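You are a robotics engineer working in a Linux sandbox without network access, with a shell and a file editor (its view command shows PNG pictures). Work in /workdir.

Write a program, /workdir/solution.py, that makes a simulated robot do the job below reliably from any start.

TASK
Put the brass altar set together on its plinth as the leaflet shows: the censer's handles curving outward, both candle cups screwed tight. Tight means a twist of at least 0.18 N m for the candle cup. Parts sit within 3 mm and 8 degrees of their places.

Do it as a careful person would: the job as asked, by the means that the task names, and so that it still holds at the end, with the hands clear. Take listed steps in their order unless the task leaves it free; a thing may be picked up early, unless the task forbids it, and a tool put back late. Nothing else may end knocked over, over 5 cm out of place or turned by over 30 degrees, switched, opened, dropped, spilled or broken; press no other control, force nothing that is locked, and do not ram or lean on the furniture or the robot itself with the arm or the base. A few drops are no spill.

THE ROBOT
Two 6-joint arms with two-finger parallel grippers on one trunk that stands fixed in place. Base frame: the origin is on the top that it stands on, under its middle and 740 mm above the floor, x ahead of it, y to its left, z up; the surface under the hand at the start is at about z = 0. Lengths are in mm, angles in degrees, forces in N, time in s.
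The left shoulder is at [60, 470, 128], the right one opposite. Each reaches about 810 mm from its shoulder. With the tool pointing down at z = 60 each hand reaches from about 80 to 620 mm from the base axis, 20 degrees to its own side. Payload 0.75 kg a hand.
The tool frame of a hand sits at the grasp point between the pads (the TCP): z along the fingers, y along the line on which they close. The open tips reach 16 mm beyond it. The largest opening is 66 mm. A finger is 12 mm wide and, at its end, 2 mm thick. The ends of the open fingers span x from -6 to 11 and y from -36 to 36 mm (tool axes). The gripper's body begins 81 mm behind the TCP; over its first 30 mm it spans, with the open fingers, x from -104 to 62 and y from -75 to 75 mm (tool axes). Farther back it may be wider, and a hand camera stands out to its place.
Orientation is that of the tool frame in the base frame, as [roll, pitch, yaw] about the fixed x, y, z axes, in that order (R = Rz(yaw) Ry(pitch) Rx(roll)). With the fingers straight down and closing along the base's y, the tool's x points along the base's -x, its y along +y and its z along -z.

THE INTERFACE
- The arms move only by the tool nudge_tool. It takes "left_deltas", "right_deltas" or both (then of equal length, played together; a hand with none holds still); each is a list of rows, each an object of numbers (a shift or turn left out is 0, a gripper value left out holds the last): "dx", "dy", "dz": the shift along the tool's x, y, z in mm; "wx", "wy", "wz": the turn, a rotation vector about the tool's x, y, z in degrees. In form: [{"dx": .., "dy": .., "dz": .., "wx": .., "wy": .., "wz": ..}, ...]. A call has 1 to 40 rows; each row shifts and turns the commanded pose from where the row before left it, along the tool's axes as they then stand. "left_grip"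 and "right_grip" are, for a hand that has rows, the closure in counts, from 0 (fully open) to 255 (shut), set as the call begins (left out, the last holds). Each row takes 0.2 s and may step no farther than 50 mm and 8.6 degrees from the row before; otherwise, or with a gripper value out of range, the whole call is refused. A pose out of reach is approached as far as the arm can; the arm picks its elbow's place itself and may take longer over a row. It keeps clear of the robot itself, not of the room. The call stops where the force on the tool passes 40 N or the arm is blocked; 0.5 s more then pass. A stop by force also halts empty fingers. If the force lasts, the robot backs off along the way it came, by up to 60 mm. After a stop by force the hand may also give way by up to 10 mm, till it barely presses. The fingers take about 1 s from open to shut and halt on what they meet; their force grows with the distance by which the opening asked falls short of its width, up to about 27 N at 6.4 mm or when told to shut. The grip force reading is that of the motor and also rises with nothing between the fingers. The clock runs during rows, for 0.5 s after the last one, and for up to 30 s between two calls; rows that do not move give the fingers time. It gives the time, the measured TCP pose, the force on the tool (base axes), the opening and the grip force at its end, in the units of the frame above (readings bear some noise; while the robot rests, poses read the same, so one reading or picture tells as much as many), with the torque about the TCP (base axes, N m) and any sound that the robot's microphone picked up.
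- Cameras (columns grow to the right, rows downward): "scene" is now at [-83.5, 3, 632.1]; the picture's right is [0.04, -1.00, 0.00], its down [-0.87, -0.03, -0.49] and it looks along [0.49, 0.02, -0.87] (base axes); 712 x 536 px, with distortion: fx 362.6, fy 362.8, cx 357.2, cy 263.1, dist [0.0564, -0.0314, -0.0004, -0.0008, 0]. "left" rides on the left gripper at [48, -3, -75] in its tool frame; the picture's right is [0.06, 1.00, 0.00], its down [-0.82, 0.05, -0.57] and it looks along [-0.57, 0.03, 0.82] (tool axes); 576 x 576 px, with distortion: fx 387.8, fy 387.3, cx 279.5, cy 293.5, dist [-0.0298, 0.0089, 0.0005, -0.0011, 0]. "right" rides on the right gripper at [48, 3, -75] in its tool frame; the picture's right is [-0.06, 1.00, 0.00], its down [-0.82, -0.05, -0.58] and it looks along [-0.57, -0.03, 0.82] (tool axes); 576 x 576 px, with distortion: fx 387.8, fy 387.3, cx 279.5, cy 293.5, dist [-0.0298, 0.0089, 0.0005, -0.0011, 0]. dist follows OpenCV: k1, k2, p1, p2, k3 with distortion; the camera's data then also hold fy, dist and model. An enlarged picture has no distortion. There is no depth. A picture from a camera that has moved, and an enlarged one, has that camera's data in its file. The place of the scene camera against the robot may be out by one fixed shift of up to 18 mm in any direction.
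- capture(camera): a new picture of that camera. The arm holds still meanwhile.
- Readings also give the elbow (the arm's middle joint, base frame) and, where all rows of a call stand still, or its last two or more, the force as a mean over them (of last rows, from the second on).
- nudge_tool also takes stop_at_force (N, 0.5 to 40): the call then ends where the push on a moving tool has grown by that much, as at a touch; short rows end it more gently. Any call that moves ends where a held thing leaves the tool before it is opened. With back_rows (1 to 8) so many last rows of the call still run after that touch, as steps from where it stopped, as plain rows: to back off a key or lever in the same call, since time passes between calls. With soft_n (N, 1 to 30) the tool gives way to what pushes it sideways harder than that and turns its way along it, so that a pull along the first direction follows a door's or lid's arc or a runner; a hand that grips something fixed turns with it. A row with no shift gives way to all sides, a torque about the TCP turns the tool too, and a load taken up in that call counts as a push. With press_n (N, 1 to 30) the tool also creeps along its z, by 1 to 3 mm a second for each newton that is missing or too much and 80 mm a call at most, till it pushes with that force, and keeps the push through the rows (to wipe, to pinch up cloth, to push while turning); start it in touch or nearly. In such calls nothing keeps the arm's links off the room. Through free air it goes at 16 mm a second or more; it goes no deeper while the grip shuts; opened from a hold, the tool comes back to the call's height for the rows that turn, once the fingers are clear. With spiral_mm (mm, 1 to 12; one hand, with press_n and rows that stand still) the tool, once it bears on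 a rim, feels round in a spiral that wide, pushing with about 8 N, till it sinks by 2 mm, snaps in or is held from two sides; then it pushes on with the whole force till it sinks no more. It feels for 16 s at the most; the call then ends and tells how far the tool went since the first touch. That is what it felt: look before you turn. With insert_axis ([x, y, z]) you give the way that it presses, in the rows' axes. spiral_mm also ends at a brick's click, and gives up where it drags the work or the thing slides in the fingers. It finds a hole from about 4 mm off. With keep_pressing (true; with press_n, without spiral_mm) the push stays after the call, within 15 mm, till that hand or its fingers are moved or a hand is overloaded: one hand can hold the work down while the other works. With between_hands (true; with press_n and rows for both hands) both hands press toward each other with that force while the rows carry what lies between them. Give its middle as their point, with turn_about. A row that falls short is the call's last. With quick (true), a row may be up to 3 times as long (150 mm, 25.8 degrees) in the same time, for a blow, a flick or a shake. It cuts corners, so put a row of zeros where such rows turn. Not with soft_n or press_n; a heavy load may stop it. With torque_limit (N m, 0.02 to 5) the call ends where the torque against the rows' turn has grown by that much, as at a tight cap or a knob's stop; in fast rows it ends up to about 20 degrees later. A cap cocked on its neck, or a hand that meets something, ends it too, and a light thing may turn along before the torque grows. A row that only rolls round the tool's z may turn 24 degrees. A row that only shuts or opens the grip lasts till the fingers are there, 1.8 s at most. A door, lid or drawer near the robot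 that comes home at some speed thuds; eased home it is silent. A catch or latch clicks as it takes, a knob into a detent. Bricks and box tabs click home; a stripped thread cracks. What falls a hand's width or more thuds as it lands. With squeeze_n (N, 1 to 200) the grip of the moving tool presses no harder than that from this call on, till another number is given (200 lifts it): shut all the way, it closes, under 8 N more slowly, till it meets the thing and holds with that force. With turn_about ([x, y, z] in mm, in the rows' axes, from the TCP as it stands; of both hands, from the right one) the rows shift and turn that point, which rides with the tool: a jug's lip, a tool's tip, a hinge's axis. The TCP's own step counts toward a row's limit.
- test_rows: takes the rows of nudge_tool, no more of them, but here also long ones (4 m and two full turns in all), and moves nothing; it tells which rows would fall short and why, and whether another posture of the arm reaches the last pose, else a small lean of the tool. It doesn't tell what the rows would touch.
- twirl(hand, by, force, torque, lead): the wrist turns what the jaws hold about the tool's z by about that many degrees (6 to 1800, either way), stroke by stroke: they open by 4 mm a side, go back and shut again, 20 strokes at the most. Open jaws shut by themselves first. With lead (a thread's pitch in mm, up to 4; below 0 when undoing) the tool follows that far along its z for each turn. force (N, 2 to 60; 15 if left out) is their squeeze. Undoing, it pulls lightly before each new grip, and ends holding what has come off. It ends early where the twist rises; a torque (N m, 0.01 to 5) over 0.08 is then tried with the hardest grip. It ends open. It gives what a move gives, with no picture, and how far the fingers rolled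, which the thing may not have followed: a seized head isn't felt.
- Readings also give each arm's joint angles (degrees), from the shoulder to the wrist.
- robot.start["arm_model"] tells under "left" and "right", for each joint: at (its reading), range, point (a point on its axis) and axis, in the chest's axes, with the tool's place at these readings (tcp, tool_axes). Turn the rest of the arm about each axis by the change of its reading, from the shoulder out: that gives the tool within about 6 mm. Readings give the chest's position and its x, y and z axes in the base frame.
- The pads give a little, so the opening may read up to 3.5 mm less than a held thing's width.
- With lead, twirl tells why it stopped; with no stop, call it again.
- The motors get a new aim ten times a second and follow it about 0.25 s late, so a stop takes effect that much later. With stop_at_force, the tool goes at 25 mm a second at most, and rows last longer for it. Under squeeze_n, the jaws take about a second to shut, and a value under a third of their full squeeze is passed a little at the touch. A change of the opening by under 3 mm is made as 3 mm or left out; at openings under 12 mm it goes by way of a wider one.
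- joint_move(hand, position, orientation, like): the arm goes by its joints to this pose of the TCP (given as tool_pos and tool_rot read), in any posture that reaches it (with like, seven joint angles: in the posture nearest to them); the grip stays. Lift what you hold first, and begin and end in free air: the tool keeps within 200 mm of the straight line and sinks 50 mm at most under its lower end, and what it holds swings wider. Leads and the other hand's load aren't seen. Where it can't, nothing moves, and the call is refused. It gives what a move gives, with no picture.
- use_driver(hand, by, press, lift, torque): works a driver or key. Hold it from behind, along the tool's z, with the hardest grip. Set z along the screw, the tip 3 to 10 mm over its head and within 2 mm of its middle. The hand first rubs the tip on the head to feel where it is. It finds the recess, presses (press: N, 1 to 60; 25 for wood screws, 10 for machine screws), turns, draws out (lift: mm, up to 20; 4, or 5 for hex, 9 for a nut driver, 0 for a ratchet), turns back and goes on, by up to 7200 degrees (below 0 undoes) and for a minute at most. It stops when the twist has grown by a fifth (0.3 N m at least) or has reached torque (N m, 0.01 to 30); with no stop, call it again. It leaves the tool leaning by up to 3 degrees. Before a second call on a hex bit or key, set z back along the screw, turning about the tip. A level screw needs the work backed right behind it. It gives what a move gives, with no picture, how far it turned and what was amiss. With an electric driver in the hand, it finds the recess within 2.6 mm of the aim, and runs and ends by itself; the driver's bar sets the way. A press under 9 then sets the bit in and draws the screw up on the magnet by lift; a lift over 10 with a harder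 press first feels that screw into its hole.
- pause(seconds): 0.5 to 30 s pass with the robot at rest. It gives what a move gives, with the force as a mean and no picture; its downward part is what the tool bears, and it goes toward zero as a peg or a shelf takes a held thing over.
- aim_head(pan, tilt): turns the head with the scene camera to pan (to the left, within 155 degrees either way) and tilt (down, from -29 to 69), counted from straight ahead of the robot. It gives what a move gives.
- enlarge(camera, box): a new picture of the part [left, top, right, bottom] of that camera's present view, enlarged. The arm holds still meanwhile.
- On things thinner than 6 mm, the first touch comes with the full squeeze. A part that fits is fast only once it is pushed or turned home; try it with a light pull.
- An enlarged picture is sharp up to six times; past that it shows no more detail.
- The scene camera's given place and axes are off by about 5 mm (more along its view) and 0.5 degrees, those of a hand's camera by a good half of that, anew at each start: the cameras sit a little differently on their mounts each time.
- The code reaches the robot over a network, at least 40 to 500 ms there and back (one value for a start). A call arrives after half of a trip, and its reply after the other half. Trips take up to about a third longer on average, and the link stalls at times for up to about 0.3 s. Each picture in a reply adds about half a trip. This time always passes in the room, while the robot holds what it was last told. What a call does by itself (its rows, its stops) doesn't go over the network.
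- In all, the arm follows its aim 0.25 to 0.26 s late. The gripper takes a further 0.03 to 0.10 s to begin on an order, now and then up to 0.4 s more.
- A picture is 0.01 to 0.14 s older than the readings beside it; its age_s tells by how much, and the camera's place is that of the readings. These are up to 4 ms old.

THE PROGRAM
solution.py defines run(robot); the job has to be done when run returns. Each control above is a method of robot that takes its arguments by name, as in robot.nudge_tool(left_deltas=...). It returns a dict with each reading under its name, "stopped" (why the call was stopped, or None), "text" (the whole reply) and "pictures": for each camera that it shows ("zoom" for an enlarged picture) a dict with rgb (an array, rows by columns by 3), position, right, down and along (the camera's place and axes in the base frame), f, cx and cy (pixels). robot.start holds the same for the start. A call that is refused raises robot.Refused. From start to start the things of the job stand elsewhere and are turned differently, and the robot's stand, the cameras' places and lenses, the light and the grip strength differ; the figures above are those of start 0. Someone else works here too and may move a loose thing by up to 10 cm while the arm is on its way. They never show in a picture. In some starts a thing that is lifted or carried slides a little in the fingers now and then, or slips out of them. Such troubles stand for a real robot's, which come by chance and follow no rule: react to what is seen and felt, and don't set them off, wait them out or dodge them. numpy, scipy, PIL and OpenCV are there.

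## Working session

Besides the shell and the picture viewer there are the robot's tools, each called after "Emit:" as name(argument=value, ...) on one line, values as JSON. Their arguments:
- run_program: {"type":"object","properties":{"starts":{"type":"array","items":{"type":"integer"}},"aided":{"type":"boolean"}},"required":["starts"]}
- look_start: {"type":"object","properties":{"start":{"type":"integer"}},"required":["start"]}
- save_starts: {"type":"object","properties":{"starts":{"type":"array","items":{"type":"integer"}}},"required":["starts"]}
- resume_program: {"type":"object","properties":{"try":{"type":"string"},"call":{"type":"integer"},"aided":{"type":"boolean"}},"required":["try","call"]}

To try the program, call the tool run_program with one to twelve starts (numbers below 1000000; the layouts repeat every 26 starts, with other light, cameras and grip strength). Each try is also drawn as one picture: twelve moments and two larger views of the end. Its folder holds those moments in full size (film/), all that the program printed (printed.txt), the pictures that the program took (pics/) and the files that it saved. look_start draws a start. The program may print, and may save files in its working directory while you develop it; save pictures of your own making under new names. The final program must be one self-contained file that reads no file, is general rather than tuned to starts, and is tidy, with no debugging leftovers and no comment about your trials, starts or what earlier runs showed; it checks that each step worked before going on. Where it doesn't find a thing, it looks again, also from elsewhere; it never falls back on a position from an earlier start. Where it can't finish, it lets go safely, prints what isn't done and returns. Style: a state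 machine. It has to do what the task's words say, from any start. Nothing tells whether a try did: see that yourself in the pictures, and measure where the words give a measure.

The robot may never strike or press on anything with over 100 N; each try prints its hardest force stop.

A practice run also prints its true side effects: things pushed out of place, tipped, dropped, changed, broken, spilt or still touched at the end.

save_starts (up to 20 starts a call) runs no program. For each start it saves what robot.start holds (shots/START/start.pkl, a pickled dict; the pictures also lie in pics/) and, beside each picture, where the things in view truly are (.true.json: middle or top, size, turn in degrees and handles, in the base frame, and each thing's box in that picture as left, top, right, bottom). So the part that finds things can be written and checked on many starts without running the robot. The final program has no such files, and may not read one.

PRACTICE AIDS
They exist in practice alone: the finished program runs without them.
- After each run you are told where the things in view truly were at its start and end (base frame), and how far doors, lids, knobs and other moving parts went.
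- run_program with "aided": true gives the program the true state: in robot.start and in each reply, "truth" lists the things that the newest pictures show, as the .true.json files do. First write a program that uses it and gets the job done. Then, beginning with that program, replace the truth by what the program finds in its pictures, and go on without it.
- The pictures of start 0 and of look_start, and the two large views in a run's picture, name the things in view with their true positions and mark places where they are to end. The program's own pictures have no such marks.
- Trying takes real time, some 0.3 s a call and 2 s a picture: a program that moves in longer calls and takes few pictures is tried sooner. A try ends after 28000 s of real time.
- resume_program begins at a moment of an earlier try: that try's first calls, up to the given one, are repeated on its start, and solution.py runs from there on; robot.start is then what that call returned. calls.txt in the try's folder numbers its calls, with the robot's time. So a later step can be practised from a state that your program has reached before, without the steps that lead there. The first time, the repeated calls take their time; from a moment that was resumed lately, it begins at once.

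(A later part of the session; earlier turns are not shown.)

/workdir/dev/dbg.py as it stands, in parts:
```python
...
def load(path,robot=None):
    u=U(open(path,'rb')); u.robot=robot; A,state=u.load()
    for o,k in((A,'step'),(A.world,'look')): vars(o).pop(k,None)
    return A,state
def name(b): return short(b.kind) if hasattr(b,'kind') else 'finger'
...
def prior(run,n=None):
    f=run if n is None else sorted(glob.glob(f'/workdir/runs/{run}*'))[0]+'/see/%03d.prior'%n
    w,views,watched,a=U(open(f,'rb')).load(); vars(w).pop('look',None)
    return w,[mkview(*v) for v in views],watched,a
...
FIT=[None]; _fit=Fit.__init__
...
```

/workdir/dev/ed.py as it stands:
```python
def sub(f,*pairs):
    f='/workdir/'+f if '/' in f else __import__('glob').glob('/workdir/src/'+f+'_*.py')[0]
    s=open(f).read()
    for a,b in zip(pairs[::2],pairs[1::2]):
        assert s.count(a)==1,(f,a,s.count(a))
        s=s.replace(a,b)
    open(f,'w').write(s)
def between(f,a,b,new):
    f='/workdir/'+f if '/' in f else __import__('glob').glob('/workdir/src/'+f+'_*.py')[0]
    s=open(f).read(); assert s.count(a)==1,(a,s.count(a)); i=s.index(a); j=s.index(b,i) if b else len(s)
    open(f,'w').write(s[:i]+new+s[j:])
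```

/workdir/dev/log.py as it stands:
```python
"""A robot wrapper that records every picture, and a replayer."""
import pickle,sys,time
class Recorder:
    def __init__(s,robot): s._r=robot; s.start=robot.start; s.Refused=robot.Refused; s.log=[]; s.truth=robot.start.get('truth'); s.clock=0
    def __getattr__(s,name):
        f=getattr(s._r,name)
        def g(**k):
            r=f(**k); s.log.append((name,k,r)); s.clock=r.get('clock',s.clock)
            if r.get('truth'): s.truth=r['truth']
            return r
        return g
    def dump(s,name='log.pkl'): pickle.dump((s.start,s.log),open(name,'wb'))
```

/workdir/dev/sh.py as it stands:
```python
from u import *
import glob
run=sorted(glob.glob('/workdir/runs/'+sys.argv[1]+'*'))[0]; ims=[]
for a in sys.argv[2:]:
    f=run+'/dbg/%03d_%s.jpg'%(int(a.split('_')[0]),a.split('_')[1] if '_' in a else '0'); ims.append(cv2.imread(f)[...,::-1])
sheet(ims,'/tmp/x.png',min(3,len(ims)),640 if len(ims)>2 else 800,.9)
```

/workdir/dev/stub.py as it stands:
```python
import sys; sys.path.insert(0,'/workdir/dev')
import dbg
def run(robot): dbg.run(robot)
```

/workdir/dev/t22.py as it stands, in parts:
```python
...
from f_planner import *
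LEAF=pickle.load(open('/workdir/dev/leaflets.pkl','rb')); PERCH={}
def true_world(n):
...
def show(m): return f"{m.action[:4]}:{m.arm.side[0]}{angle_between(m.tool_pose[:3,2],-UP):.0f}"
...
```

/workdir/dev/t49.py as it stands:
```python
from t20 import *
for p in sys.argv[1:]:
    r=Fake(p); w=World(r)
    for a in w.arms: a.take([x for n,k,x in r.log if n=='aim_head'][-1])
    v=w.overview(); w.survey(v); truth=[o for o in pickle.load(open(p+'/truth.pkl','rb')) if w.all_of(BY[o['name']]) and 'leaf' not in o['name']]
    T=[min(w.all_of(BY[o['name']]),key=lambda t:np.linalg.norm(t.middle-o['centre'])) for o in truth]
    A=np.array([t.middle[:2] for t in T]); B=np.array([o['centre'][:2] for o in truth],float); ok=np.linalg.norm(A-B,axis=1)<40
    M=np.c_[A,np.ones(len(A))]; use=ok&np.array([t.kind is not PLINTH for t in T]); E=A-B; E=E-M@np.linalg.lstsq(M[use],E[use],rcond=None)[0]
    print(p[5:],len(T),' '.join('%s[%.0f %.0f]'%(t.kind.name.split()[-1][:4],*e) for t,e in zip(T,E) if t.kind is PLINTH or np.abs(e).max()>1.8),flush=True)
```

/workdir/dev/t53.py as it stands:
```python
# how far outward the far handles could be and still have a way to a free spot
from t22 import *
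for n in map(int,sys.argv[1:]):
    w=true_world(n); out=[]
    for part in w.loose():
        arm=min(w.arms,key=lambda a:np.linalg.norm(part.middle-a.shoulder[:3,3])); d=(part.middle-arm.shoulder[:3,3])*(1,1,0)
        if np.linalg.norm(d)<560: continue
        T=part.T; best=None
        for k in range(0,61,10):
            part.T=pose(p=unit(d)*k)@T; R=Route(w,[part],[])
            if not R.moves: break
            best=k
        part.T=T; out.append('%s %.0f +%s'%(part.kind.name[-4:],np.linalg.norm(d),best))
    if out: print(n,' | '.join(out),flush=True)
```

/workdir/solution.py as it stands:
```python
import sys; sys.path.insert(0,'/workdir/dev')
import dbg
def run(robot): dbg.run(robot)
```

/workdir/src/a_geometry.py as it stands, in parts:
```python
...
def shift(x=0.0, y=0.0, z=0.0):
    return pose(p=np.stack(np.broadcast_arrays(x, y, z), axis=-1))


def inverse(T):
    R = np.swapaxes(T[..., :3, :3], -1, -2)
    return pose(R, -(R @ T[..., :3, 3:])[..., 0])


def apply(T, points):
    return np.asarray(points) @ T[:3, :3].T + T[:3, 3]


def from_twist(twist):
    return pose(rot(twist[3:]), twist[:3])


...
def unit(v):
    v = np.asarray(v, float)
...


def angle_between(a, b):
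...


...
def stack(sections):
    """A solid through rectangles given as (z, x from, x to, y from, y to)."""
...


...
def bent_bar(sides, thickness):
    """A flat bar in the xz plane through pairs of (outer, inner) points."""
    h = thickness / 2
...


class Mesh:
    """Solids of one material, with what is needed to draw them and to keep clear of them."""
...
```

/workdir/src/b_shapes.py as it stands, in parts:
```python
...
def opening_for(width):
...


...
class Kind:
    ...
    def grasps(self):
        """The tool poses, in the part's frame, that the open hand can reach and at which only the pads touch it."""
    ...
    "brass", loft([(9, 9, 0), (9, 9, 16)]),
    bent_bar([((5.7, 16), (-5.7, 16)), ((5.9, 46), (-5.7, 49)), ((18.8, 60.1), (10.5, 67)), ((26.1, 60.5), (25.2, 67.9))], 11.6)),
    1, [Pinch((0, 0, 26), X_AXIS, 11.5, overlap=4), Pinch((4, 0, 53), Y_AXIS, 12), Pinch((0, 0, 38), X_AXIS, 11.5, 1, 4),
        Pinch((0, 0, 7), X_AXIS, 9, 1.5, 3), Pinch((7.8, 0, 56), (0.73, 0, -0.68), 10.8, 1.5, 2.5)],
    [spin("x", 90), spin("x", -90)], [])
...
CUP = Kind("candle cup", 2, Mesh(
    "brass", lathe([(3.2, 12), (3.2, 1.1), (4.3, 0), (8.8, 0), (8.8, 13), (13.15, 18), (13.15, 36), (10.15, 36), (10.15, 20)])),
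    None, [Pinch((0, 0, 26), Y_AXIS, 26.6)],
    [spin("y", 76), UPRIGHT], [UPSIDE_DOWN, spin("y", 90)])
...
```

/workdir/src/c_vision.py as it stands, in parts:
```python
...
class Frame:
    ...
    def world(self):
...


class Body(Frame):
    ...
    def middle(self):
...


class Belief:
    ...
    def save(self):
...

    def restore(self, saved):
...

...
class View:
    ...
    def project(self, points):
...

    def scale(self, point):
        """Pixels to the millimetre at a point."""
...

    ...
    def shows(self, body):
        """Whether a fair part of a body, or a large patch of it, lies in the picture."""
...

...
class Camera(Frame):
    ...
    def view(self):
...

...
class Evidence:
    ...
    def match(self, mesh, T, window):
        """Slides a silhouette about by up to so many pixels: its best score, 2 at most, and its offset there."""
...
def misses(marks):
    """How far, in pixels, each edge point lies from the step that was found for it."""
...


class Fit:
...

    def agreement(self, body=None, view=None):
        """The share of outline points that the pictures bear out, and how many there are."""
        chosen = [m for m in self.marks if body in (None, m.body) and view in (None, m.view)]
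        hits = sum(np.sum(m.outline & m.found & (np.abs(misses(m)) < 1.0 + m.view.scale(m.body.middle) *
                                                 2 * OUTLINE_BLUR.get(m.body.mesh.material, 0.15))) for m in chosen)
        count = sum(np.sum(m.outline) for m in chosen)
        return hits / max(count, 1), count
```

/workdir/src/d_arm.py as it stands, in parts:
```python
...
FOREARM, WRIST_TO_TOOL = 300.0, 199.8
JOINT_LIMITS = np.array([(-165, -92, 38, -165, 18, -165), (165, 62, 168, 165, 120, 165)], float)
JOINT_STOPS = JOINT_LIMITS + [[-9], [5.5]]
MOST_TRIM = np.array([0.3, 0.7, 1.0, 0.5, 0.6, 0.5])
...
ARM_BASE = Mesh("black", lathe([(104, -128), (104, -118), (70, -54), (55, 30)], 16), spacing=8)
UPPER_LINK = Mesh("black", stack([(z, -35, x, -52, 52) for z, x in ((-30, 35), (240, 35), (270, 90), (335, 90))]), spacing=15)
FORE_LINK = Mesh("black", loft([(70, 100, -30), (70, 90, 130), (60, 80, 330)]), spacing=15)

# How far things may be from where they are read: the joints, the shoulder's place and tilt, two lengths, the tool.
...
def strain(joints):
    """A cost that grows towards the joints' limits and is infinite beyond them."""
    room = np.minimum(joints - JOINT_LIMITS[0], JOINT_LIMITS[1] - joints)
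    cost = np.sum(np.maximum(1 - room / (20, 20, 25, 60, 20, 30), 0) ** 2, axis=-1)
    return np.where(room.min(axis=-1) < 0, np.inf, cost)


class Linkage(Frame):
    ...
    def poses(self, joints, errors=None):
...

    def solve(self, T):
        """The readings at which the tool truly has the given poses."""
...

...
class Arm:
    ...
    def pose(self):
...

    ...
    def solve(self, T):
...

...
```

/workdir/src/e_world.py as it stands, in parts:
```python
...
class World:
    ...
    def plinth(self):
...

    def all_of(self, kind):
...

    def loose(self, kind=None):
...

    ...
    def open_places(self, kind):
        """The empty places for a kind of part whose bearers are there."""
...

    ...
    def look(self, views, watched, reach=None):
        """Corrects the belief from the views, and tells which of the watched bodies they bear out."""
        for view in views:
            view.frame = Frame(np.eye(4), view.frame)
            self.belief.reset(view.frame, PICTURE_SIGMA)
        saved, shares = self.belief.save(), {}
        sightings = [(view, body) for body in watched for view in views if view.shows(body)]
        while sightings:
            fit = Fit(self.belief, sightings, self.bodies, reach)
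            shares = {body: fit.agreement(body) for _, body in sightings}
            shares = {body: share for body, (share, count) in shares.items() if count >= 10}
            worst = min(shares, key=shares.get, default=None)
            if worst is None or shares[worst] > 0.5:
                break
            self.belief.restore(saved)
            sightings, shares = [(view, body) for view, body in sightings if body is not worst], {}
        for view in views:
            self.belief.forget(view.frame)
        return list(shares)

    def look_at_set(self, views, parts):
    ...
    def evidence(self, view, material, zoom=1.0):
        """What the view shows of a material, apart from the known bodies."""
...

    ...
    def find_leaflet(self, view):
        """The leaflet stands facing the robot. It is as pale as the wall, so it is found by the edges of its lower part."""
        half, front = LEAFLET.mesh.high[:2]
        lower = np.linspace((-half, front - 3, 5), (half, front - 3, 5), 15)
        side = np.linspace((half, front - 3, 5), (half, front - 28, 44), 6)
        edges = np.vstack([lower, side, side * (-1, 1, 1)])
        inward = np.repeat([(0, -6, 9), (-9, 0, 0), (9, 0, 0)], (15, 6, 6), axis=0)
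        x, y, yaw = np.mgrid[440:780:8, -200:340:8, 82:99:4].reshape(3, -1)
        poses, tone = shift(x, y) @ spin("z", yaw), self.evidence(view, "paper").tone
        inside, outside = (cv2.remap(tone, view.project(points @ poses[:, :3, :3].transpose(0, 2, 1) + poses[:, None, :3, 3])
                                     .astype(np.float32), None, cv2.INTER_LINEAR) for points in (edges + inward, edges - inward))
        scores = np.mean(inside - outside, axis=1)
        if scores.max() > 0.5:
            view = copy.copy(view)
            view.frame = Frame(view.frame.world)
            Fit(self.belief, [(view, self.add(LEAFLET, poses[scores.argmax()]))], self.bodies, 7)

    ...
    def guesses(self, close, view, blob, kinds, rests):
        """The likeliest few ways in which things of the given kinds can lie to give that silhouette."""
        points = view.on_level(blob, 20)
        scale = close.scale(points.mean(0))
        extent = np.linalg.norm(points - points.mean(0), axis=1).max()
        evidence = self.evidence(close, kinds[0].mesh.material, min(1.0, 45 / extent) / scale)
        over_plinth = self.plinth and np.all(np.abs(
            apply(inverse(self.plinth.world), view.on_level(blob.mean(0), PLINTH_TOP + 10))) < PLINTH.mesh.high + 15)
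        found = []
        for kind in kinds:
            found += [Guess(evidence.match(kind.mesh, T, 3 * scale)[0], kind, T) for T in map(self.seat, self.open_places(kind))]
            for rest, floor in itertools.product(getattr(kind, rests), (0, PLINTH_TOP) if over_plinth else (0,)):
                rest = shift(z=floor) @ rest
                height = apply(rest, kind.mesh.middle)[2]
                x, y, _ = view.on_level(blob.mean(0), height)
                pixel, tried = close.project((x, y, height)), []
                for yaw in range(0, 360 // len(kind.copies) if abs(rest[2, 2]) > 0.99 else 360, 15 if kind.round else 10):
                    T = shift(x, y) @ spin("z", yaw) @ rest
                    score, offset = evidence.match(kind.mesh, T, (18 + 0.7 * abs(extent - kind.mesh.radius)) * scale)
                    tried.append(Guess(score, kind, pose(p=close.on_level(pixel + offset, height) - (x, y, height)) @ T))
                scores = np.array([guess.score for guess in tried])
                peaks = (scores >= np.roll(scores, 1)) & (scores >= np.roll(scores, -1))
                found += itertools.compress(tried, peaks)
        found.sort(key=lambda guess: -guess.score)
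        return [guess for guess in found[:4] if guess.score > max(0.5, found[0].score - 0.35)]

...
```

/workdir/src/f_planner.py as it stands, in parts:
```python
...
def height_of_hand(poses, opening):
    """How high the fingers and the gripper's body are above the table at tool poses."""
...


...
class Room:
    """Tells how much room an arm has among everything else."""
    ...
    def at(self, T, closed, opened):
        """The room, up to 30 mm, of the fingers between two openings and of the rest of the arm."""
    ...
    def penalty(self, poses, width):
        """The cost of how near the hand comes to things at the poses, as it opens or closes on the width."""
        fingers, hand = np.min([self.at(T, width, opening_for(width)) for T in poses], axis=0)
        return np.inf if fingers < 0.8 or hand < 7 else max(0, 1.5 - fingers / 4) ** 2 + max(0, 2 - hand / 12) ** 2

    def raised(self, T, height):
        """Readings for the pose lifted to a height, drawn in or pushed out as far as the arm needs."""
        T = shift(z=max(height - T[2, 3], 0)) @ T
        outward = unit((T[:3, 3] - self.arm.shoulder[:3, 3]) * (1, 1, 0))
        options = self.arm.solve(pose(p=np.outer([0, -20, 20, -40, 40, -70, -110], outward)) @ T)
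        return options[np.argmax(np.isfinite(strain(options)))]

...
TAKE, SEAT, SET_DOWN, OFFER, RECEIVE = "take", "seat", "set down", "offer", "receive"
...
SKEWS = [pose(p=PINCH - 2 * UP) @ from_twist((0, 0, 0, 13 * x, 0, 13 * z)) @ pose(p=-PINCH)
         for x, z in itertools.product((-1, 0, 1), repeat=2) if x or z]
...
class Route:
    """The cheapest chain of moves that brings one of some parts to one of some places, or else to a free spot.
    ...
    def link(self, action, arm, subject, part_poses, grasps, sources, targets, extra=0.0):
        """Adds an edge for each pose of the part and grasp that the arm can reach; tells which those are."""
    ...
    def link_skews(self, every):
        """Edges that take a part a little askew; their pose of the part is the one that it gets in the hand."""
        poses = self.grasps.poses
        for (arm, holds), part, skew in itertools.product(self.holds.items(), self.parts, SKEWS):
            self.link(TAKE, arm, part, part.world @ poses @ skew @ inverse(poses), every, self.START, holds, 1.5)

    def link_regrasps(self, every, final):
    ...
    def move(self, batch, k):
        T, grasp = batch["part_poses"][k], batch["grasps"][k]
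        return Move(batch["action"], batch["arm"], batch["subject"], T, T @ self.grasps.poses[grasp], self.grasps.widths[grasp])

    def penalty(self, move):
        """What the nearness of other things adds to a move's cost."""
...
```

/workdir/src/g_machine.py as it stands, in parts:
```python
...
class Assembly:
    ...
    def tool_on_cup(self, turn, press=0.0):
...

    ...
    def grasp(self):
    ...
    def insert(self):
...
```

```bash
cd /workdir && cat > /tmp/e.py <<'E'
import sys; sys.path.insert(0,'/workdir/dev')
from ed import *
sub('d','''JOINT_LIMITS = np.array([(-165, -92, 38, -165, 18, -165), (165, 62, 168, 165, 120, 165)], float)
''','''JOINT_EASE = np.array([(-145, -72, 63, -105, 38, -135), (145, 42, 143, 105, 100, 135)], float)
JOINT_LIMITS = np.array([(-165, -92, 28, -165, 18, -165), (165, 64, 168, 165, 120, 165)], float)
''','''    room = np.minimum(joints - JOINT_LIMITS[0], JOINT_LIMITS[1] - joints)
    cost = np.sum(np.maximum(1 - room / (20, 20, 25, 60, 20, 30), 0) ** 2, axis=-1)
    return np.where(room.min(axis=-1) < 0, np.inf, cost)
''','''    costs = ((joints - np.clip(joints, *JOINT_EASE)) / (20, 20, 25, 60, 20, 30)) ** 2
    within = np.all(joints == np.clip(joints, *JOINT_LIMITS), axis=-1)
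    return np.where(within, np.sum(costs * np.maximum(costs, 1), axis=-1), np.inf)
''')
sub('f','''np.argmax(np.isfinite(strain(options)))''','''np.argmin(np.maximum(strain(options), 1.5))''')
E
python /tmp/e.py; cat dev/t23.py; python dev/t53.py 16 24; python - <<'E'
import sys; sys.path.insert(0,'/workdir/dev')
from dbg import *
for r in ('019_start28','019_start30','018_start3','019_start46','018_start0'):
    seen=set()
    for f in sorted(glob.glob(f'/workdir/runs/{r}/snap/*_screw.pkl'))[::4]:
        A,_=load(f); s=A.stroke
        if (A.place,s.first) in seen: continue
        seen.add((A.place,s.first)); J=A.arm.solve(np.array([A.tool_on_cup(t) for t in range(s.first,s.last-1,-10)]))
        print(r,A.arm.side,'lean %.0f'%angle_between(s.grasp[:3,2],-UP),s.first-s.last,'elbow',J[:,2].round())
E
```

```text
"""Offline: the stroke planner on every layout, and the blind way home."""
from t22 import *
for n in range(26):
    w=true_world(n); out=[]
    s,_=shot(n)
    for a in w.arms:
        j=joints_for(inverse(a.shoulder)@a.read_pose(s)); T=a.linkage.poses(j)[2]; R=Room(w,a)
        P=a.linkage.poses(a.sweep([j,*a.line(T,home_of(a),100)],30))[2]; out.append('%.0f'%min(R.in_transit(p) for p in P))
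    for name,p in PLACES.items():
        part=w.loose(p.kind)[0]; w.attach(part,w.bearer(name),w.seat(name),[.3]*6); w.seated[name]=part
    for name in('first cup','second cup'):
        t=time.time(); k=best_stroke(w,w.seated[name])
        out.append(f"{w.seated[name].middle[:2].round()} "+(f"{k.arm.side[0]} lean {angle_between(k.grasp[:3,2],-UP):.0f} sweep {k.first-k.last}" if k else 'NONE'))
    print(n,*out)
16 ndle 636 +10
24  cup 608 +50
019_start28 right lean 20 140 elbow [41. 48. 53. 57. 61. 63. 64. 65. 64. 63. 61. 57. 53. 48. 41.]
019_start30 left lean 0 240 elbow [75. 75. 75. 75. 75. 74. 74. 74. 74. 74. 74. 73. 73. 73. 73. 73. 73. 73. 73. 73. 73. 73. 73. 74. 74.]
019_start30 right lean 30 120 elbow [39. 49. 56. 62. 66. 68. 69. 69. 67. 65. 60. 54. 46.]Traceback (most recent call last):
  File "<stdin>", line 6, in <module>
  File "/workdir/dev/dbg.py", line 24, in load
    u=U(open(path,'rb')); u.robot=robot; A,state=u.load()
                                                 ~~~~~~^^
TypeError: Stroke.__new__() missing 1 required positional argument: 'last'
```

```bash
cd /workdir && cat > dev/t54.py <<'E'
from t22 import *
w=true_world(16); arm=w.arms[1]; part=max(w.loose(HANDLE),key=lambda p:p.middle[0]); d=unit((part.middle-arm.shoulder[:3,3])*(1,1,0)); T=part.T
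print(part.middle,'long axis',T[:3,2].round(2),'radial',d.round(2))
for k in (0,10,15,20,25,30,40):
    part.T=pose(p=d*k)@T; R=Route(w,[part],[]); 
    if R.moves: m=R.moves[0]; print(k,'%.1f'%R.cost,show(m),m.width,arm.solve(m.tool_pose).round(),m.tool_pose[:3,2].round(2))
    else: print(k,'none')
part.T=T
G=HANDLE.grasps; out=[]
for sk,S in enumerate([np.eye(4)]+SKEWS):
    tools=T@G.poses@S; f,h=height_of_hand(tools,26); wr=tools[:,:3,3]-200*tools[:,:3,2]-arm.shoulder[:3,3]
    out+=[(round(np.linalg.norm(wr[i])),sk,G.widths[i],round(angle_between(tools[i,:3,2],-UP)),round(f[i],1),round(h[i])) for i in range(len(f)) if f[i]>-3 and h[i]>0 and tools[i,2,2]<-.3]
print(*sorted(out)[:14],sep='\n')
E
python dev/t54.py
```

```text
[ 667. -280.    6.] long axis [-0.69  0.72  0.  ] radial [ 0.95  0.3  -0.  ]
0 9.7 take:r31 10.8 [19. 42. 71.  3. 36.  3.] [ 0.48  0.2  -0.86]
10 11.0 take:r31 10.8 [19. 44. 68.  3. 37.  3.] [ 0.48  0.2  -0.86]
15 none
20 none
25 none
30 none
40 none
(514, 3, np.float64(10.8), 34, np.float64(-1.2), 43)
(519, 2, np.float64(10.8), 32, np.float64(0.2), 43)
(524, 1, np.float64(10.8), 31, np.float64(1.7), 45)
(536, 5, np.float64(10.8), 30, np.float64(1.3), 47)
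(537, 0, np.float64(10.8), 30, np.float64(1.1), 46)
(537, 4, np.float64(10.8), 30, np.float64(1.3), 47)
(543, 8, np.float64(10.8), 25, np.float64(0.2), 57)
(547, 3, np.float64(10.8), 25, np.float64(-0.1), 59)
(547, 7, np.float64(10.8), 24, np.float64(1.0), 57)
(549, 2, np.float64(11.5), 51, np.float64(-1.4), 9)
(550, 1, np.float64(11.5), 50, np.float64(0.2), 12)
(552, 2, np.float64(10.8), 24, np.float64(0.8), 59)
(552, 3, np.float64(9.0), 53, np.float64(-2.9), 7)
(552, 6, np.float64(10.8), 22, np.float64(2.0), 58)
```

```bash
cd /workdir && cat > dev/t54.py <<'E'
from t22 import *
w=true_world(16); arm=w.arms[1]; part=max(w.loose(HANDLE),key=lambda p:p.middle[0]); d=unit((part.middle-arm.shoulder[:3,3])*(1,1,0)); T=part.T
m=Route(w,[part],[]).moves[0]; R=Room(w,arm,[part])
print([(b.kind.name,b.middle.round()) for b in w.things if np.linalg.norm(b.middle-part.middle)<330])
for k in (0,10,15,20,30):
    P=pose(p=d*k)@m.tool_pose
    print(k,arm.solve(P).round(),[np.round(R.at(P@shift(z=-b),10.8,24.8),1) for b in(0,20,45)],strain(arm.solve(np.array([P,P@shift(z=-50),shift(z=25)@P]))))
E
python dev/t54.py;  python dev/sh.py 019_start42 57_0 58_0
```

```text
[('censer handle', array([ 667., -280.,    6.])), ('candlestick foot', array([ 538., -409.,   55.])), ('handle block', array([ 465., -280.,   12.])), ('leaflet', array([652.,  13., 132.]))]
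0 [19. 42. 71.  3. 36.  3.] [array([ 1.7, 15.9]), array([18.9, 30. ]), array([30., 30.])] [0.01 0.   0.  ]
10 [19. 44. 68.  3. 37.  3.] [array([1.7, 8.4]), array([18.9, 24.5]), array([30., 30.])] [0.01 0.   0.  ]
15 [19. 45. 66.  3. 38.  3.] [array([1.7, 3.5]), array([18.9, 21. ]), array([30., 30.])] [0.02 0.   0.  ]
20 [19. 46. 63.  3. 39.  3.] [array([ 1.7, -0.8]), array([18.9, 17. ]), array([30., 30.])] [0.04 0.   0.02]
30 [19. 49. 59.  3. 42.  3.] [array([ 1.7, -5.2]), array([18.9,  7.3]), array([30. , 29.4])] [0.13 0.   0.11]
```

View /tmp/x.png

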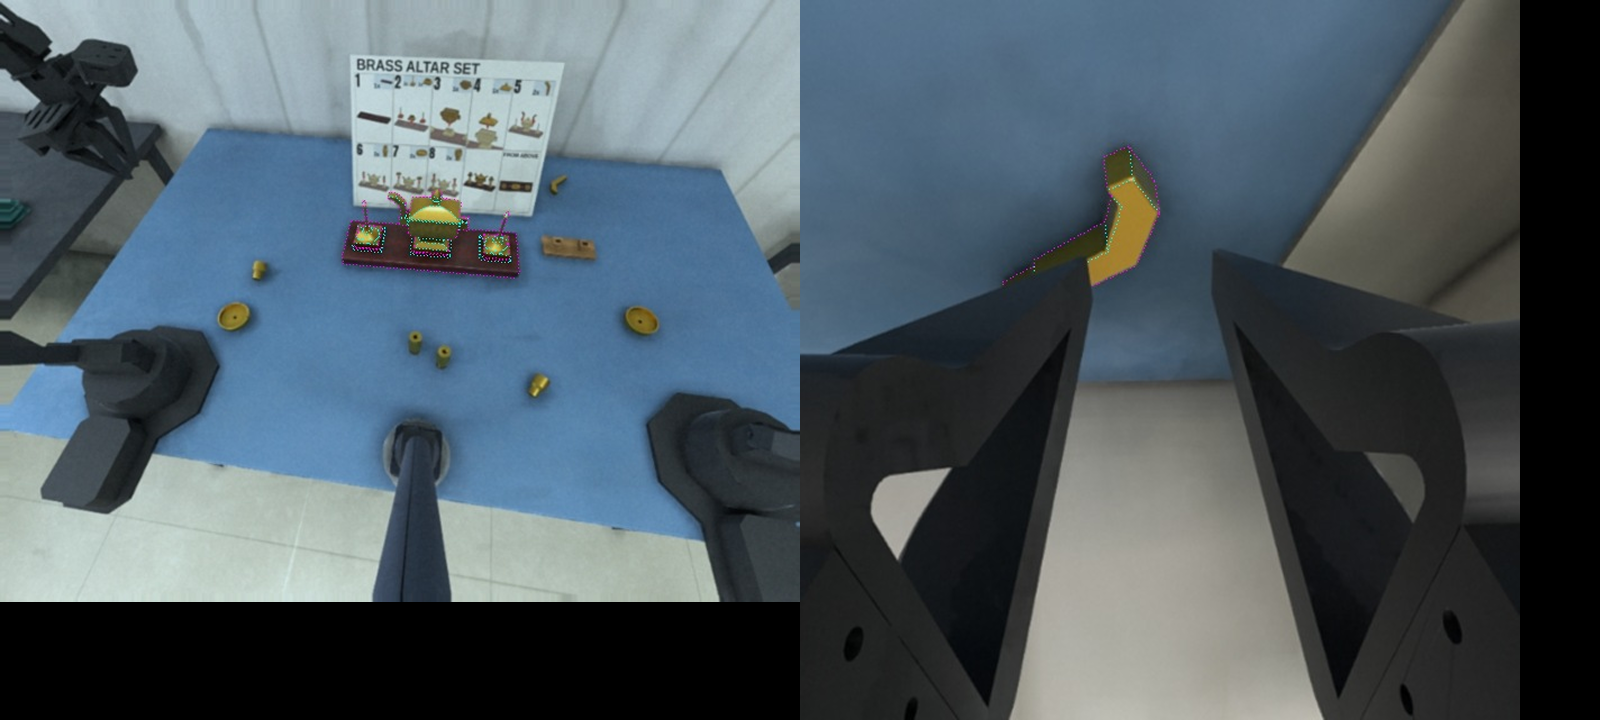

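```bash
cd /workdir && cat > dev/t54.py <<'E'
from t22 import *
w=true_world(16); arm=w.arms[1]; part=max(w.loose(HANDLE),key=lambda p:p.middle[0]); T=part.T
R=Room(w,arm,[part]); G=HANDLE.grasps; out=[]
print(w.all_of(LEAFLET)[0].world[:3].round(2), apply(w.all_of(LEAFLET)[0].world,LEAFLET.mesh.vertices).round())
for x,z in itertools.product((-1,0,1),(-2,-1,0,1,2)):
    S=pose(p=PINCH - 2*UP*bool(x or z)) @ from_twist((0, 0, 0, 13 * x, 0, 13 * z)) @ pose(p=-PINCH)
    tools=T@G.poses@S; c=strain(arm.solve(tools))
    for i in np.flatnonzero(np.isfinite(c)&(tools[:,2,2]<-.3)):
        f,h=R.at(tools[i],G.widths[i],G.widths[i]+14)
        if f>-2 and h>3: out.append('h%.0f f%.1f x%d z%d w%.1f lean%.0f strain%.1f'%(h,f,x,z,G.widths[i],angle_between(tools[i,:3,2],-UP),c[i]))
print(*sorted(out,key=lambda s:-float(s.split()[0][1:]))[:24],sep='\n')
E
python dev/t54.py; python - <<'E'
import sys; sys.path.insert(0,'/workdir/dev')
from dbg import *
A,_=load(sorted(glob.glob('/workdir/runs/019_start42/snap/*_search.pkl'))[0]); w=A.world; L=w.all_of(LEAFLET)[0]; print(apply(L.world,LEAFLET.mesh.vertices).round(), w.plinth.middle)
E
```

```text
[[ -0.05  -1.     0.   652.  ]
 [  1.    -0.05   0.    13.  ]
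 [  0.     0.     1.     0.  ]] [[ 545.  221.    0.]
 [ 567. -205.    0.]
 [ 759. -195.    0.]
 [ 737.  231.    0.]
 [ 713.  229.  265.]
 [ 735. -196.  265.]
 [ 739. -196.  265.]
 [ 717.  230.  265.]]
h21 f-0.1 x-1 z1 w9.0 lean25 strain1.4
h19 f-0.3 x-1 z1 w11.5 lean17 strain2.8
h18 f0.1 x-1 z0 w11.5 lean16 strain3.8
h17 f0.6 x-1 z0 w9.0 lean24 strain1.6
h17 f-0.7 x-1 z2 w9.0 lean26 strain1.3
h16 f2.9 x-1 z-2 w10.8 lean21 strain0.2
h16 f1.7 x-1 z-1 w10.8 lean31 strain0.0
h15 f-0.5 x-1 z2 w11.5 lean18 strain2.3
h14 f0.2 x1 z0 w11.5 lean16 strain2.9
h12 f2.5 x-1 z-2 w10.8 lean30 strain0.0
h12 f-1.0 x-1 z1 w10.8 lean34 strain0.1
h12 f-2.0 x-1 z2 w10.8 lean35 strain0.2
h11 f1.5 x-1 z-1 w9.0 lean22 strain2.2
h11 f-1.1 x-1 z1 w9.0 lean34 strain0.7
h10 f0.3 x-1 z0 w10.8 lean32 strain0.1
h9 f2.5 x-1 z-2 w9.0 lean21 strain3.4
h9 f0.1 x-1 z0 w11.5 lean16 strain2.1
h9 f-0.3 x-1 z1 w11.5 lean17 strain1.7
h9 f0.7 x1 z-1 w11.5 lean15 strain3.8
h9 f1.8 x1 z-1 w9.0 lean22 strain1.6
h8 f-0.5 x-1 z2 w10.8 lean26 strain0.0
h8 f1.1 x-1 z2 w10.8 lean18 strain0.7
h7 f2.6 x-1 z-2 w10.8 lean14 strain3.6
h7 f0.9 x-1 z0 w10.8 lean24 strain0.1
[[ 547.  216.   -0.]
 [ 567. -209.    0.]
 [ 759. -200.    0.]
 [ 739.  225.   -0.]
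 [ 715.  225.  265.]
 [ 735. -201.  265.]
 [ 739. -201.  265.]
 [ 719.  225.  265.]] [426.56  20.82  14.96]
```

```bash
cd /workdir && cat > /tmp/e.py <<'E'
import sys; sys.path.insert(0,'/workdir/dev')
from ed import *
sub('f','''            self.link(TAKE, arm, part, part.world @ poses @ skew @ inverse(poses), every, self.START, holds, 1.5)
''','''            tools = part.world @ poses @ skew
            lift = np.clip(1.3 - height_of_hand(tools, opening_for(self.grasps.widths.max()))[0], 0, 2)
            self.link(TAKE, arm, part, shift(z=lift) @ tools @ inverse(poses), every, self.START, holds, 1.5 + lift / 2)
''')
E
python /tmp/e.py; python dev/t53.py 16;  (python dev/t22.py $(seq 0 12) > /tmp/a.txt &  python dev/t22.py $(seq 13 25) > /tmp/b.txt; wait); cat /tmp/a.txt /tmp/b.txt | cut -c1-250
```

```text
16 ndle 636 +10
0 ndle 6.0 1s take:r10 offe:r40 rece:l60 seat:l0 | ndle 6.5 1s take:r10 offe:r38 rece:l63 seat:l20
1 ndle 5.5 1s take:r0 offe:r30 rece:l61 seat:l10 | ndle 6.1 1s take:l0 offe:l60 rece:r33 seat:r30 | stem 3.9 0s take:l50 seat:l50 |  cup 3.6 0s take:l6 seat:l70
2 RESCUE ndle 7s take:l20 set :l20 | ndle 6.0 1s take:r10 offe:r40 rece:l60 seat:l0 | ndle 7.9 1s take:r10 offe:r50 rece:l36 seat:l20
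3 ndle 6.0 1s take:r10 offe:r40 rece:l60 seat:l0 | ndle 6.7 1s take:r10 offe:r38 rece:l63 seat:l20
4 ndle 6.6 1s take:r13 offe:r30 rece:l61 seat:l10 | ndle 7.8 1s take:r10 offe:r50 rece:l36 seat:l20
5 RESCUE ndle 7s take:l20 set :l20 | ndle 5.5 1s take:r0 offe:r30 rece:l61 seat:l10 | ndle 7.2 1s take:r10 offe:r50 rece:l36 seat:l20 |  cup 3.2 0s take:l6 seat:l70
6 ndle 5.5 1s take:r0 offe:r60 rece:l31 seat:l10 | ndle 8.7 2s take:r17 offe:r70 rece:l30 seat:l0
7 bowl 3.1 0s take:l40 seat:l40 | ndle 5.5 1s take:r0 offe:r60 rece:l31 seat:l10 | ndle 5.5 1s take:r0 offe:r60 rece:l31 seat:l10
8 ndle 5.5 1s take:r0 offe:r30 rece:l61 seat:l10 | ndle 6.0 1s take:r0 offe:r60 rece:l31 seat:l10 |  cup 3.2 0s take:l16 seat:l60
9 ndle 5.5 2s take:r0 offe:r30 rece:l61 seat:l10 | ndle 6.3 1s take:r10 offe:r38 rece:l63 seat:l20
10 ndle 5.5 1s take:r0 offe:r30 rece:l61 seat:l10 | ndle 6.3 1s take:r10 offe:r38 rece:l63 seat:l20 |  cup 4.3 1s take:r6 seat:r70
11 ndle 6.4 2s take:r10 offe:r40 rece:l60 seat:l0 | ndle 11.0 6s take:r0 set :r0 take:l0 offe:l60 rece:r33 seat:r30
12 bowl 3.7 0s take:r10 set :r10 take:l20 seat:l20 | ndle 5.5 1s take:r0 offe:r30 rece:l61 seat:l10 | ndle 6.7 1s take:r0 offe:r30 rece:l61 seat:l30
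13 ndle 5.5 2s take:r0 offe:r60 rece:l31 seat:l10 | ndle 7.4 1s take:r10 offe:r50 rece:l30 seat:l0
14 ndle 5.5 1s take:r0 offe:r30 rece:l61 seat:l10 | ndle 6.3 1s take:r10 offe:r38 rece:l63 seat:l20
15 tand 3.6 1s take:r20 set :r20 take:l0 seat:l0 | ndle 5.5 1s take:r0 offe:r60 rece:l31 seat:l10 | ndle 7.2 1s take:l0 offe:l60 rece:r33 seat:r30
16 ndle 5.6 1s take:r0 offe:r30 rece:l61 seat:l10 | ndle 15.7 3s take:r31 set :r30 take:l0 offe:l60 rece:r33 seat:r30
17 RESCUE ndle 5s take:l0 set :l0 | ndle 5.5 1s take:r0 offe:r30 rece:l61 seat:l10 | ndle 6.0 1s take:r0 offe:r60 rece:l31 seat:l10
18 ndle 5.5 1s take:r0 offe:r60 rece:l31 seat:l10 | ndle 5.5 1s take:r0 offe:r60 rece:l31 seat:l10 |  cup 7.0 2s take:l37 set :l34 take:l36 seat:l40
19 ndle 5.5 1s take:r0 offe:r30 rece:l61 seat:l10 | ndle 6.6 1s take:r10 offe:r38 rece:l63 seat:l20 |  cup 3.7 0s take:r6 seat:r70
20 bowl 3.1 0s take:r40 seat:r40 | ndle 5.9 1s take:r10 offe:r40 rece:l60 seat:l0 | ndle 11.0 6s take:r0 set :r0 take:r10 offe:r38 rece:l63 seat:l20
21 ndle 6.0 1s take:r0 offe:r30 rece:l61 seat:l10 | ndle 7.7 1s take:r0 offe:r60 rece:l33 seat:l30
22 ndle 5.5 1s take:r0 offe:r60 rece:l31 seat:l10 | ndle 6.5 1s take:r10 offe:r50 rece:l36 seat:l20 |  cup 3.1 0s take:l26 seat:l50
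23 ndle 5.5 1s take:r0 offe:r60 rece:l31 seat:l10 | ndle 6.3 1s take:r10 offe:r50 rece:l36 seat:l20
24 ndle 5.5 1s take:r0 offe:r30 rece:l61 seat:l10 | ndle 6.6 1s take:r0 offe:r30 rece:l61 seat:l30 |  cup 5.2 1s take:r24 set :r24 take:r36 seat:r40
25 ndle 5.5 1s take:r0 offe:r30 rece:l61 seat:l10 | ndle 6.3 1s take:r10 offe:r40 rece:l62 seat:l20
```

```bash
cd /workdir && cat > dev/t54.py <<'E'
from dbg import *
A,_=load(sorted(glob.glob('/workdir/runs/019_start42/snap/*_reach.pkl'))[7]); w=A.world; part=w.loose(HANDLE)[0]; T=part.T; print(part.middle)
for d in ((0,0),(5,0),(8,0),(12,0),(16,0),(5,5),(5,10),(5,-5)):
    part.T=shift(*d)@T; R=Route(w,[part],w.open_places(HANDLE)); print(d,round(R.cost,1),R.moves and (round(angle_between(R.moves[0].tool_pose[:3,2],-UP)),R.moves[0].width))
E
python dev/t54.py; sed -n '/^\[56[0-9] /,/^\[60[0-9] /p' runs/019_start30/trace.txt | cut -c1-150
```

```text
[ 673.91 -276.88    5.77]
(0, 0) 16.6 (31, np.float64(10.8))
(5, 0) 19.6 (25, np.float64(9.0))
(8, 0) inf []
(12, 0) inf []
(16, 0) inf []
(5, 5) inf []
(5, 10) inf []
(5, -5) 17.3 (31, np.float64(10.8))
[562 817s 815r] decide 
[562 817s 815r] carry seat:l38 second cup
[564 828s 824r] align 
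   look 91 s5.1 cup:100/-/95 plinth:87/69/- foot:80/80/- stand:20/100/- bowl:83/100/- lid:88/100/90 handle:80/96/76 handle:-/-/100 stem:-/80/100 dish:
      offset [-2.9 -2.4 20.4 -6.3 1.5 -0.0]
   look 92 s2.6 cup:100/-/95 plinth:86/67/- foot:0/84/- stand:40/92/- bowl:95/97/100 lid:90/100/92 handle:77/100/80 handle:-/-/100 stem:-/94/100 dish:
      offset [0.5 0.9 15.6 -0.1 -0.8 0.0]
[577 840s 842r] insert 
      push [0.5 -0.3 -4.0] miss [0.4 1.2 -0.4] F [2.2 -5.4 7.1]
      push [-0.4 -1.2 -4.0] miss [-1.0 -0.3 -0.7] F [0.9 1.0 3.5]
      push [1.0 0.3 -2.8] miss [0.1 0.3 1.5] F [4.0 -8.5 12.1]
      push [-0.1 -0.3 -1.5] miss [0.1 0.4 1.5] F [0.4 -3.2 10.7]
      push [-0.1 -0.4 -2.5] miss [0.1 0.4 2.5] F [1.4 -6.0 11.8]
   look 93 s4.3 plinth:85/70/- foot:0/89/73 stand:14/92/- bowl:100/100/100 lid:71/-/89 handle:62/100/66 handle:-/-/93 stem:-/78/97 dish:100/88/100 NOT
   look 94 s1.3 plinth:83/70/- foot:0/89/73 stand:28/92/- bowl:100/100/100 lid:57/-/89 handle:71/100/72 handle:-/-/93 stem:-/89/100 dish:100/88/100 NO
Trouble in 'insert': the candle cup is not where it should be
[585 845s 862r] recover 
      push [0.0 0.0 19.9] miss [-0.5 1.1 2.3] F [-1.0 1.5 -7.5]
   look 95 s0.6 cup:100 
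[587 850s 875r] survey 
   look 96 s2.7 plinth:75 foot:78 bowl:88 lid:95 handle:85 handle:92 dish:90 dish:95 NOT foot stand stem stem
[590 856s 882r] choose 
[590 856s 882r] decide 
[590 856s 882r] carry seat:l40 second cup
[591 864s 888r] align 
   look 97 s4.5 cup:100/95/91 plinth:84/81/- foot:66/92/- stand:66/90/- bowl:88/97/- lid:93/100/93 handle:0/90/75 handle:-/-/93 stem:-/90/100 dish:100
      offset [-0.9 -0.4 17.9 0.4 -1.0 0.0]
   look 98 s2.8 cup:100/100/84 plinth:85/68/- foot:0/90/- stand:57/85/- bowl:92/91/- lid:96/100/92 handle:0/92/76 handle:-/-/100 stem:-/90/100 dish:97
      offset [-0.5 -0.6 14.1 -0.2 0.2 -0.0]
[605 876s 906r] insert 
```

```bash
cd /workdir && cat > /tmp/e.py <<'E'
import sys; sys.path.insert(0,'/workdir/dev')
from ed import *
sub('f','''        return np.inf if fingers < 0.8 or hand < 7 else max(0, 1.5 - fingers / 4) ** 2 + max(0, 2 - hand / 12) ** 2
''','''        if fingers < 0.8 or hand < 0:
            return np.inf
        return max(0, 1.5 - fingers / 4) ** 2 + max(0, 2 - hand / 12) ** 2 + (hand < 7) * (27 - hand)
''')
E
python /tmp/e.py; python dev/t54.py; python dev/sh.py 019_start30 92 93
```

```text
[ 673.91 -276.88    5.77]
(0, 0) 16.6 (31, np.float64(10.8))
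(5, 0) 19.6 (25, np.float64(9.0))
(8, 0) 42.2 (31, np.float64(10.8))
(12, 0) 47.4 (34, np.float64(10.8))
(16, 0) inf []
(5, 5) 40.1 (31, np.float64(10.8))
(5, 10) 41.4 (31, np.float64(10.8))
(5, -5) 17.3 (31, np.float64(10.8))
```

View /tmp/x.png

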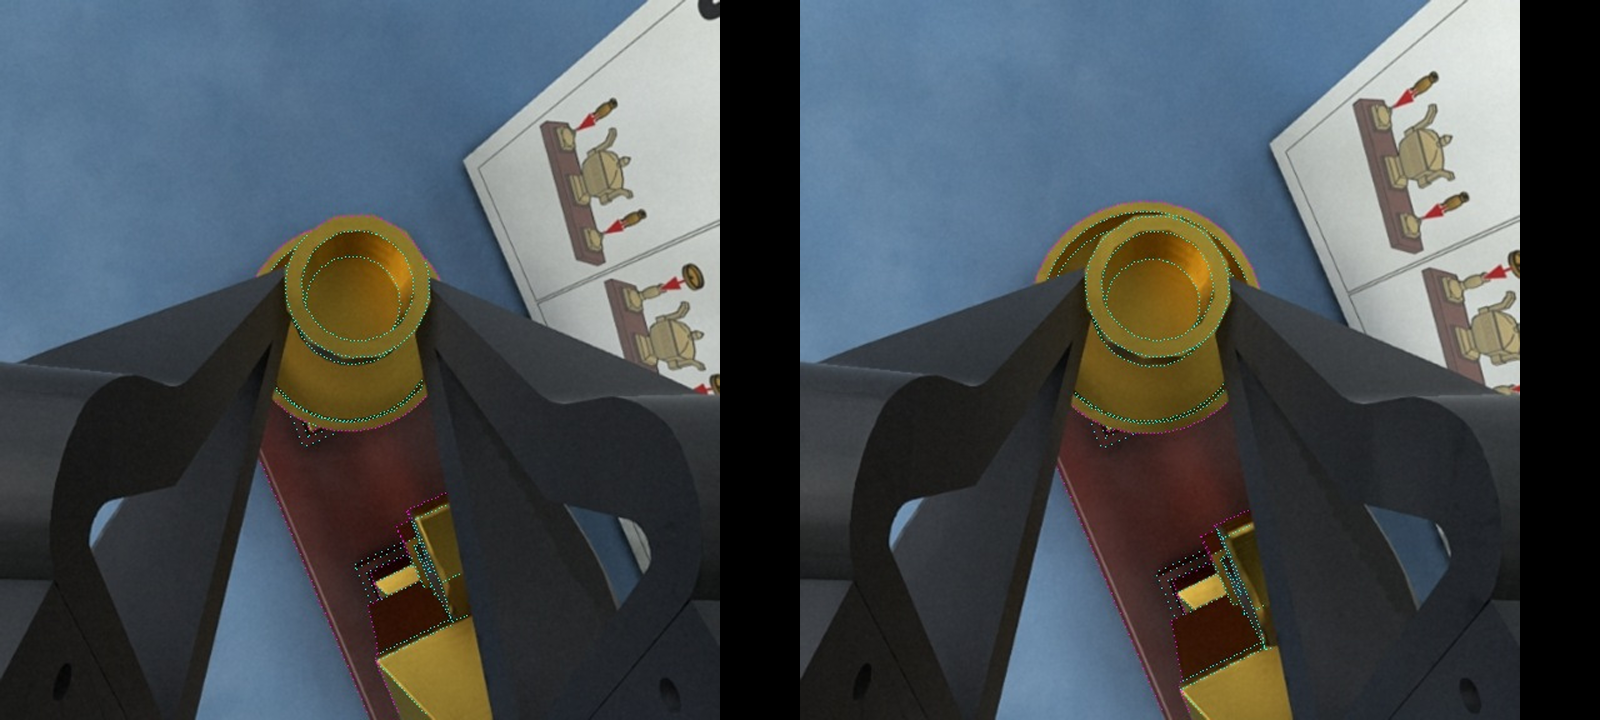

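```bash
cd /workdir && cat > /tmp/e.py <<'E'
import sys; sys.path.insert(0,'/workdir/dev')
from ed import *
between('c','    def agreement(',None,'''    def agreement(self, body=None, view=None, outline=True):
        """The share of outline points, or of inner ones, that the pictures bear out, and how many there are."""
        hits = count = 0
        for marks in self.marks:
            if body in (None, marks.body) and view in (None, marks.view):
                blur = OUTLINE_BLUR.get(marks.body.mesh.material, 0.15) * marks.view.scale(marks.body.middle)
                chosen = marks.outline == outline
                hits += np.sum(chosen & marks.found & (np.abs(misses(marks)) < 1 + 2 * blur))
                count += np.sum(chosen)
        return hits / max(count, 1), count
''')
between('e','        saved, shares = self.belief.save(), {}','        for view in views:\n            self.belief.forget','''        saved, seen = self.belief.save(), []
        sightings = [(view, body) for body in watched for view in views if view.shows(body)]
        while sightings:
            fit = Fit(self.belief, sightings, self.bodies, reach)
            outlines = {body: fit.agreement(body) for _, body in sightings}
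            shares = {body: share for body, (share, count) in outlines.items() if count >= 10}
            worst = min(shares, key=shares.get, default=None)
            if worst is None or shares[worst] > 0.5:
                inner = {body: fit.agreement(body, outline=False) for body in outlines}
                seen = [body for body, (share, count) in inner.items() if body in shares or share > 0.5 and count > 30]
                break
            self.belief.restore(saved)
            sightings = [(view, body) for view, body in sightings if body is not worst]
''')
sub('e','        return list(shares)\n','        return seen\n')
E
python /tmp/e.py; cat > dev/t54.py <<'E'
from dbg import *
for run,n in (('019_start30',93),('019_start30',92),('019_start44',135),('019_start44',145)):
    w,views,watched,a=prior(run,n); ok=w.look(views,watched,*a); f=FIT[0]
    print([(name(b),b in ok,int(f.agreement(b)[1]),'%.2f/%d'%f.agreement(b,outline=False)) for b in watched if f.agreement(b)[1]<30 or b is watched[0]])
E
python dev/t54.py; python dev/lint.py x; cat build.py
```

```text
[('cup', True, 3, '0.94/213'), ('foot', False, 0, '0.00/0'), ('stand', True, 21, '1.00/59'), ('handle', True, 15, '0.62/118'), ('stem', False, 0, '0.00/0'), ('dish', False, 0, '0.00/0')]
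[('cup', True, 47, '0.90/192'), ('foot', False, 0, '0.00/0'), ('stand', True, 18, '1.00/50'), ('handle', True, 16, '0.47/85'), ('stem', False, 0, '0.00/0'), ('dish', False, 0, '0.00/0')]
[('cup', True, 24, '0.81/231'), ('foot', False, 0, '0.00/0'), ('stand', False, 7, '1.00/10'), ('handle', True, 0, '0.51/53'), ('handle', True, 4, '0.89/108'), ('stem', True, 20, '0.98/42'), ('stem', False, 0, '0.00/0'), ('dish', False, 0, '0.00/0'), ('cup', False, 0, '0.00/0')]
[('cup', True, 28, '0.80/215'), ('foot', False, 0, '0.00/0'), ('foot', True, 28, '0.72/129'), ('stand', False, 7, '1.00/9'), ('handle', True, 0, '0.79/57'), ('handle', True, 0, '0.95/60'), ('stem', True, 16, '0.97/40'), ('stem', False, 0, '0.00/0'), ('dish', False, 0, '0.00/0'), ('cup', False, 0, '0.00/0')]
undefined set()
no attr set()
unused [] []
long ['    bent_bar([((5.7, 16), (-5.7, 16)), (', '    "brass", lathe([(3.2, 12), (3.2, 1.1', 'UPPER_LINK = Mesh("black", stack([(z, -3', '                                     .as', '            found += [Guess(evidence.mat', '        return Move(batch["action"], bat']
"""Joins src/*.py into solution.py."""
import glob,re
text=''.join(re.sub(r'^from [a-z]_\w+ import \*\n','',open(f).read(),flags=re.M) for f in sorted(glob.glob('/workdir/src/*.py')))
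open('/workdir/solution.py','w').write(text); compile(text,'solution.py','exec'); print(len(text.splitlines()),'lines')
```

```bash
cd /workdir && cat > /tmp/e.py <<'E'
import sys; sys.path.insert(0,'/workdir/dev')
from ed import *
sub('b','''    bent_bar([((5.7, 16), (-5.7, 16)), ((5.9, 46), (-5.7, 49)), ((18.8, 60.1), (10.5, 67)), ((26.1, 60.5), (25.2, 67.9))], 11.6)),
''','''    bent_bar([((5.7, 16), (-5.7, 16)), ((5.9, 46), (-5.7, 49)), ((18.8, 60.1), (10.5, 67)),
              ((26.1, 60.5), (25.2, 67.9))], 11.6)),
''','''(13.15, 18), (13.15, 36), (10.15, 36), (10.15, 20)])),''','''(13.15, 18), (13.15, 36),
                    (10.15, 36), (10.15, 20)])),''')
sub('d','''UPPER_LINK = Mesh("black", stack([(z, -35, x, -52, 52) for z, x in ((-30, 35), (240, 35), (270, 90), (335, 90))]), spacing=15)
''','''UPPER_LINK = Mesh("black", stack([(z, -35, x, -52, 52) for z, x in ((-30, 35), (240, 35), (270, 90), (335, 90))]),
                  spacing=15)
''')
sub('e','''        inside, outside = (cv2.remap(tone, view.project(points @ poses[:, :3, :3].transpose(0, 2, 1) + poses[:, None, :3, 3])
                                     .astype(np.float32), None, cv2.INTER_LINEAR) for points in (edges + inward, edges - inward))
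''','''        pixels = (view.project(points @ poses[:, :3, :3].transpose(0, 2, 1) + poses[:, None, :3, 3])
                  for points in (edges + inward, edges - inward))
        inside, outside = (cv2.remap(tone, places.astype(np.float32), None, cv2.INTER_LINEAR) for places in pixels)
''','''            found += [Guess(evidence.match(kind.mesh, T, 3 * scale)[0], kind, T) for T in map(self.seat, self.open_places(kind))]
''','''            for T in map(self.seat, self.open_places(kind)):
                found.append(Guess(evidence.match(kind.mesh, T, 3 * scale)[0], kind, T))
''')
sub('f','''        return Move(batch["action"], batch["arm"], batch["subject"], T, T @ self.grasps.poses[grasp], self.grasps.widths[grasp])
''','''        return Move(batch["action"], batch["arm"], batch["subject"], T, T @ self.grasps.poses[grasp],
                    self.grasps.widths[grasp])
''')
E
python /tmp/e.py; python dev/lint.py x; python dev/t49.py runs/009_start4; python dev/t23.py | cut -c1-120 | awk '{print}' | grep -c NONE; cp dev/stub.py solution.py; cp -r src old/src_020; df -h /workdir | tail -1; du -sh runs
```

```text
undefined set()
no attr set()
unused [] []
long []
009_start4 15 plin[-0 1] hand[3 -1]
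0
/dev/vda        252G  6.7G   75G   9% /
5.1G	runs
```

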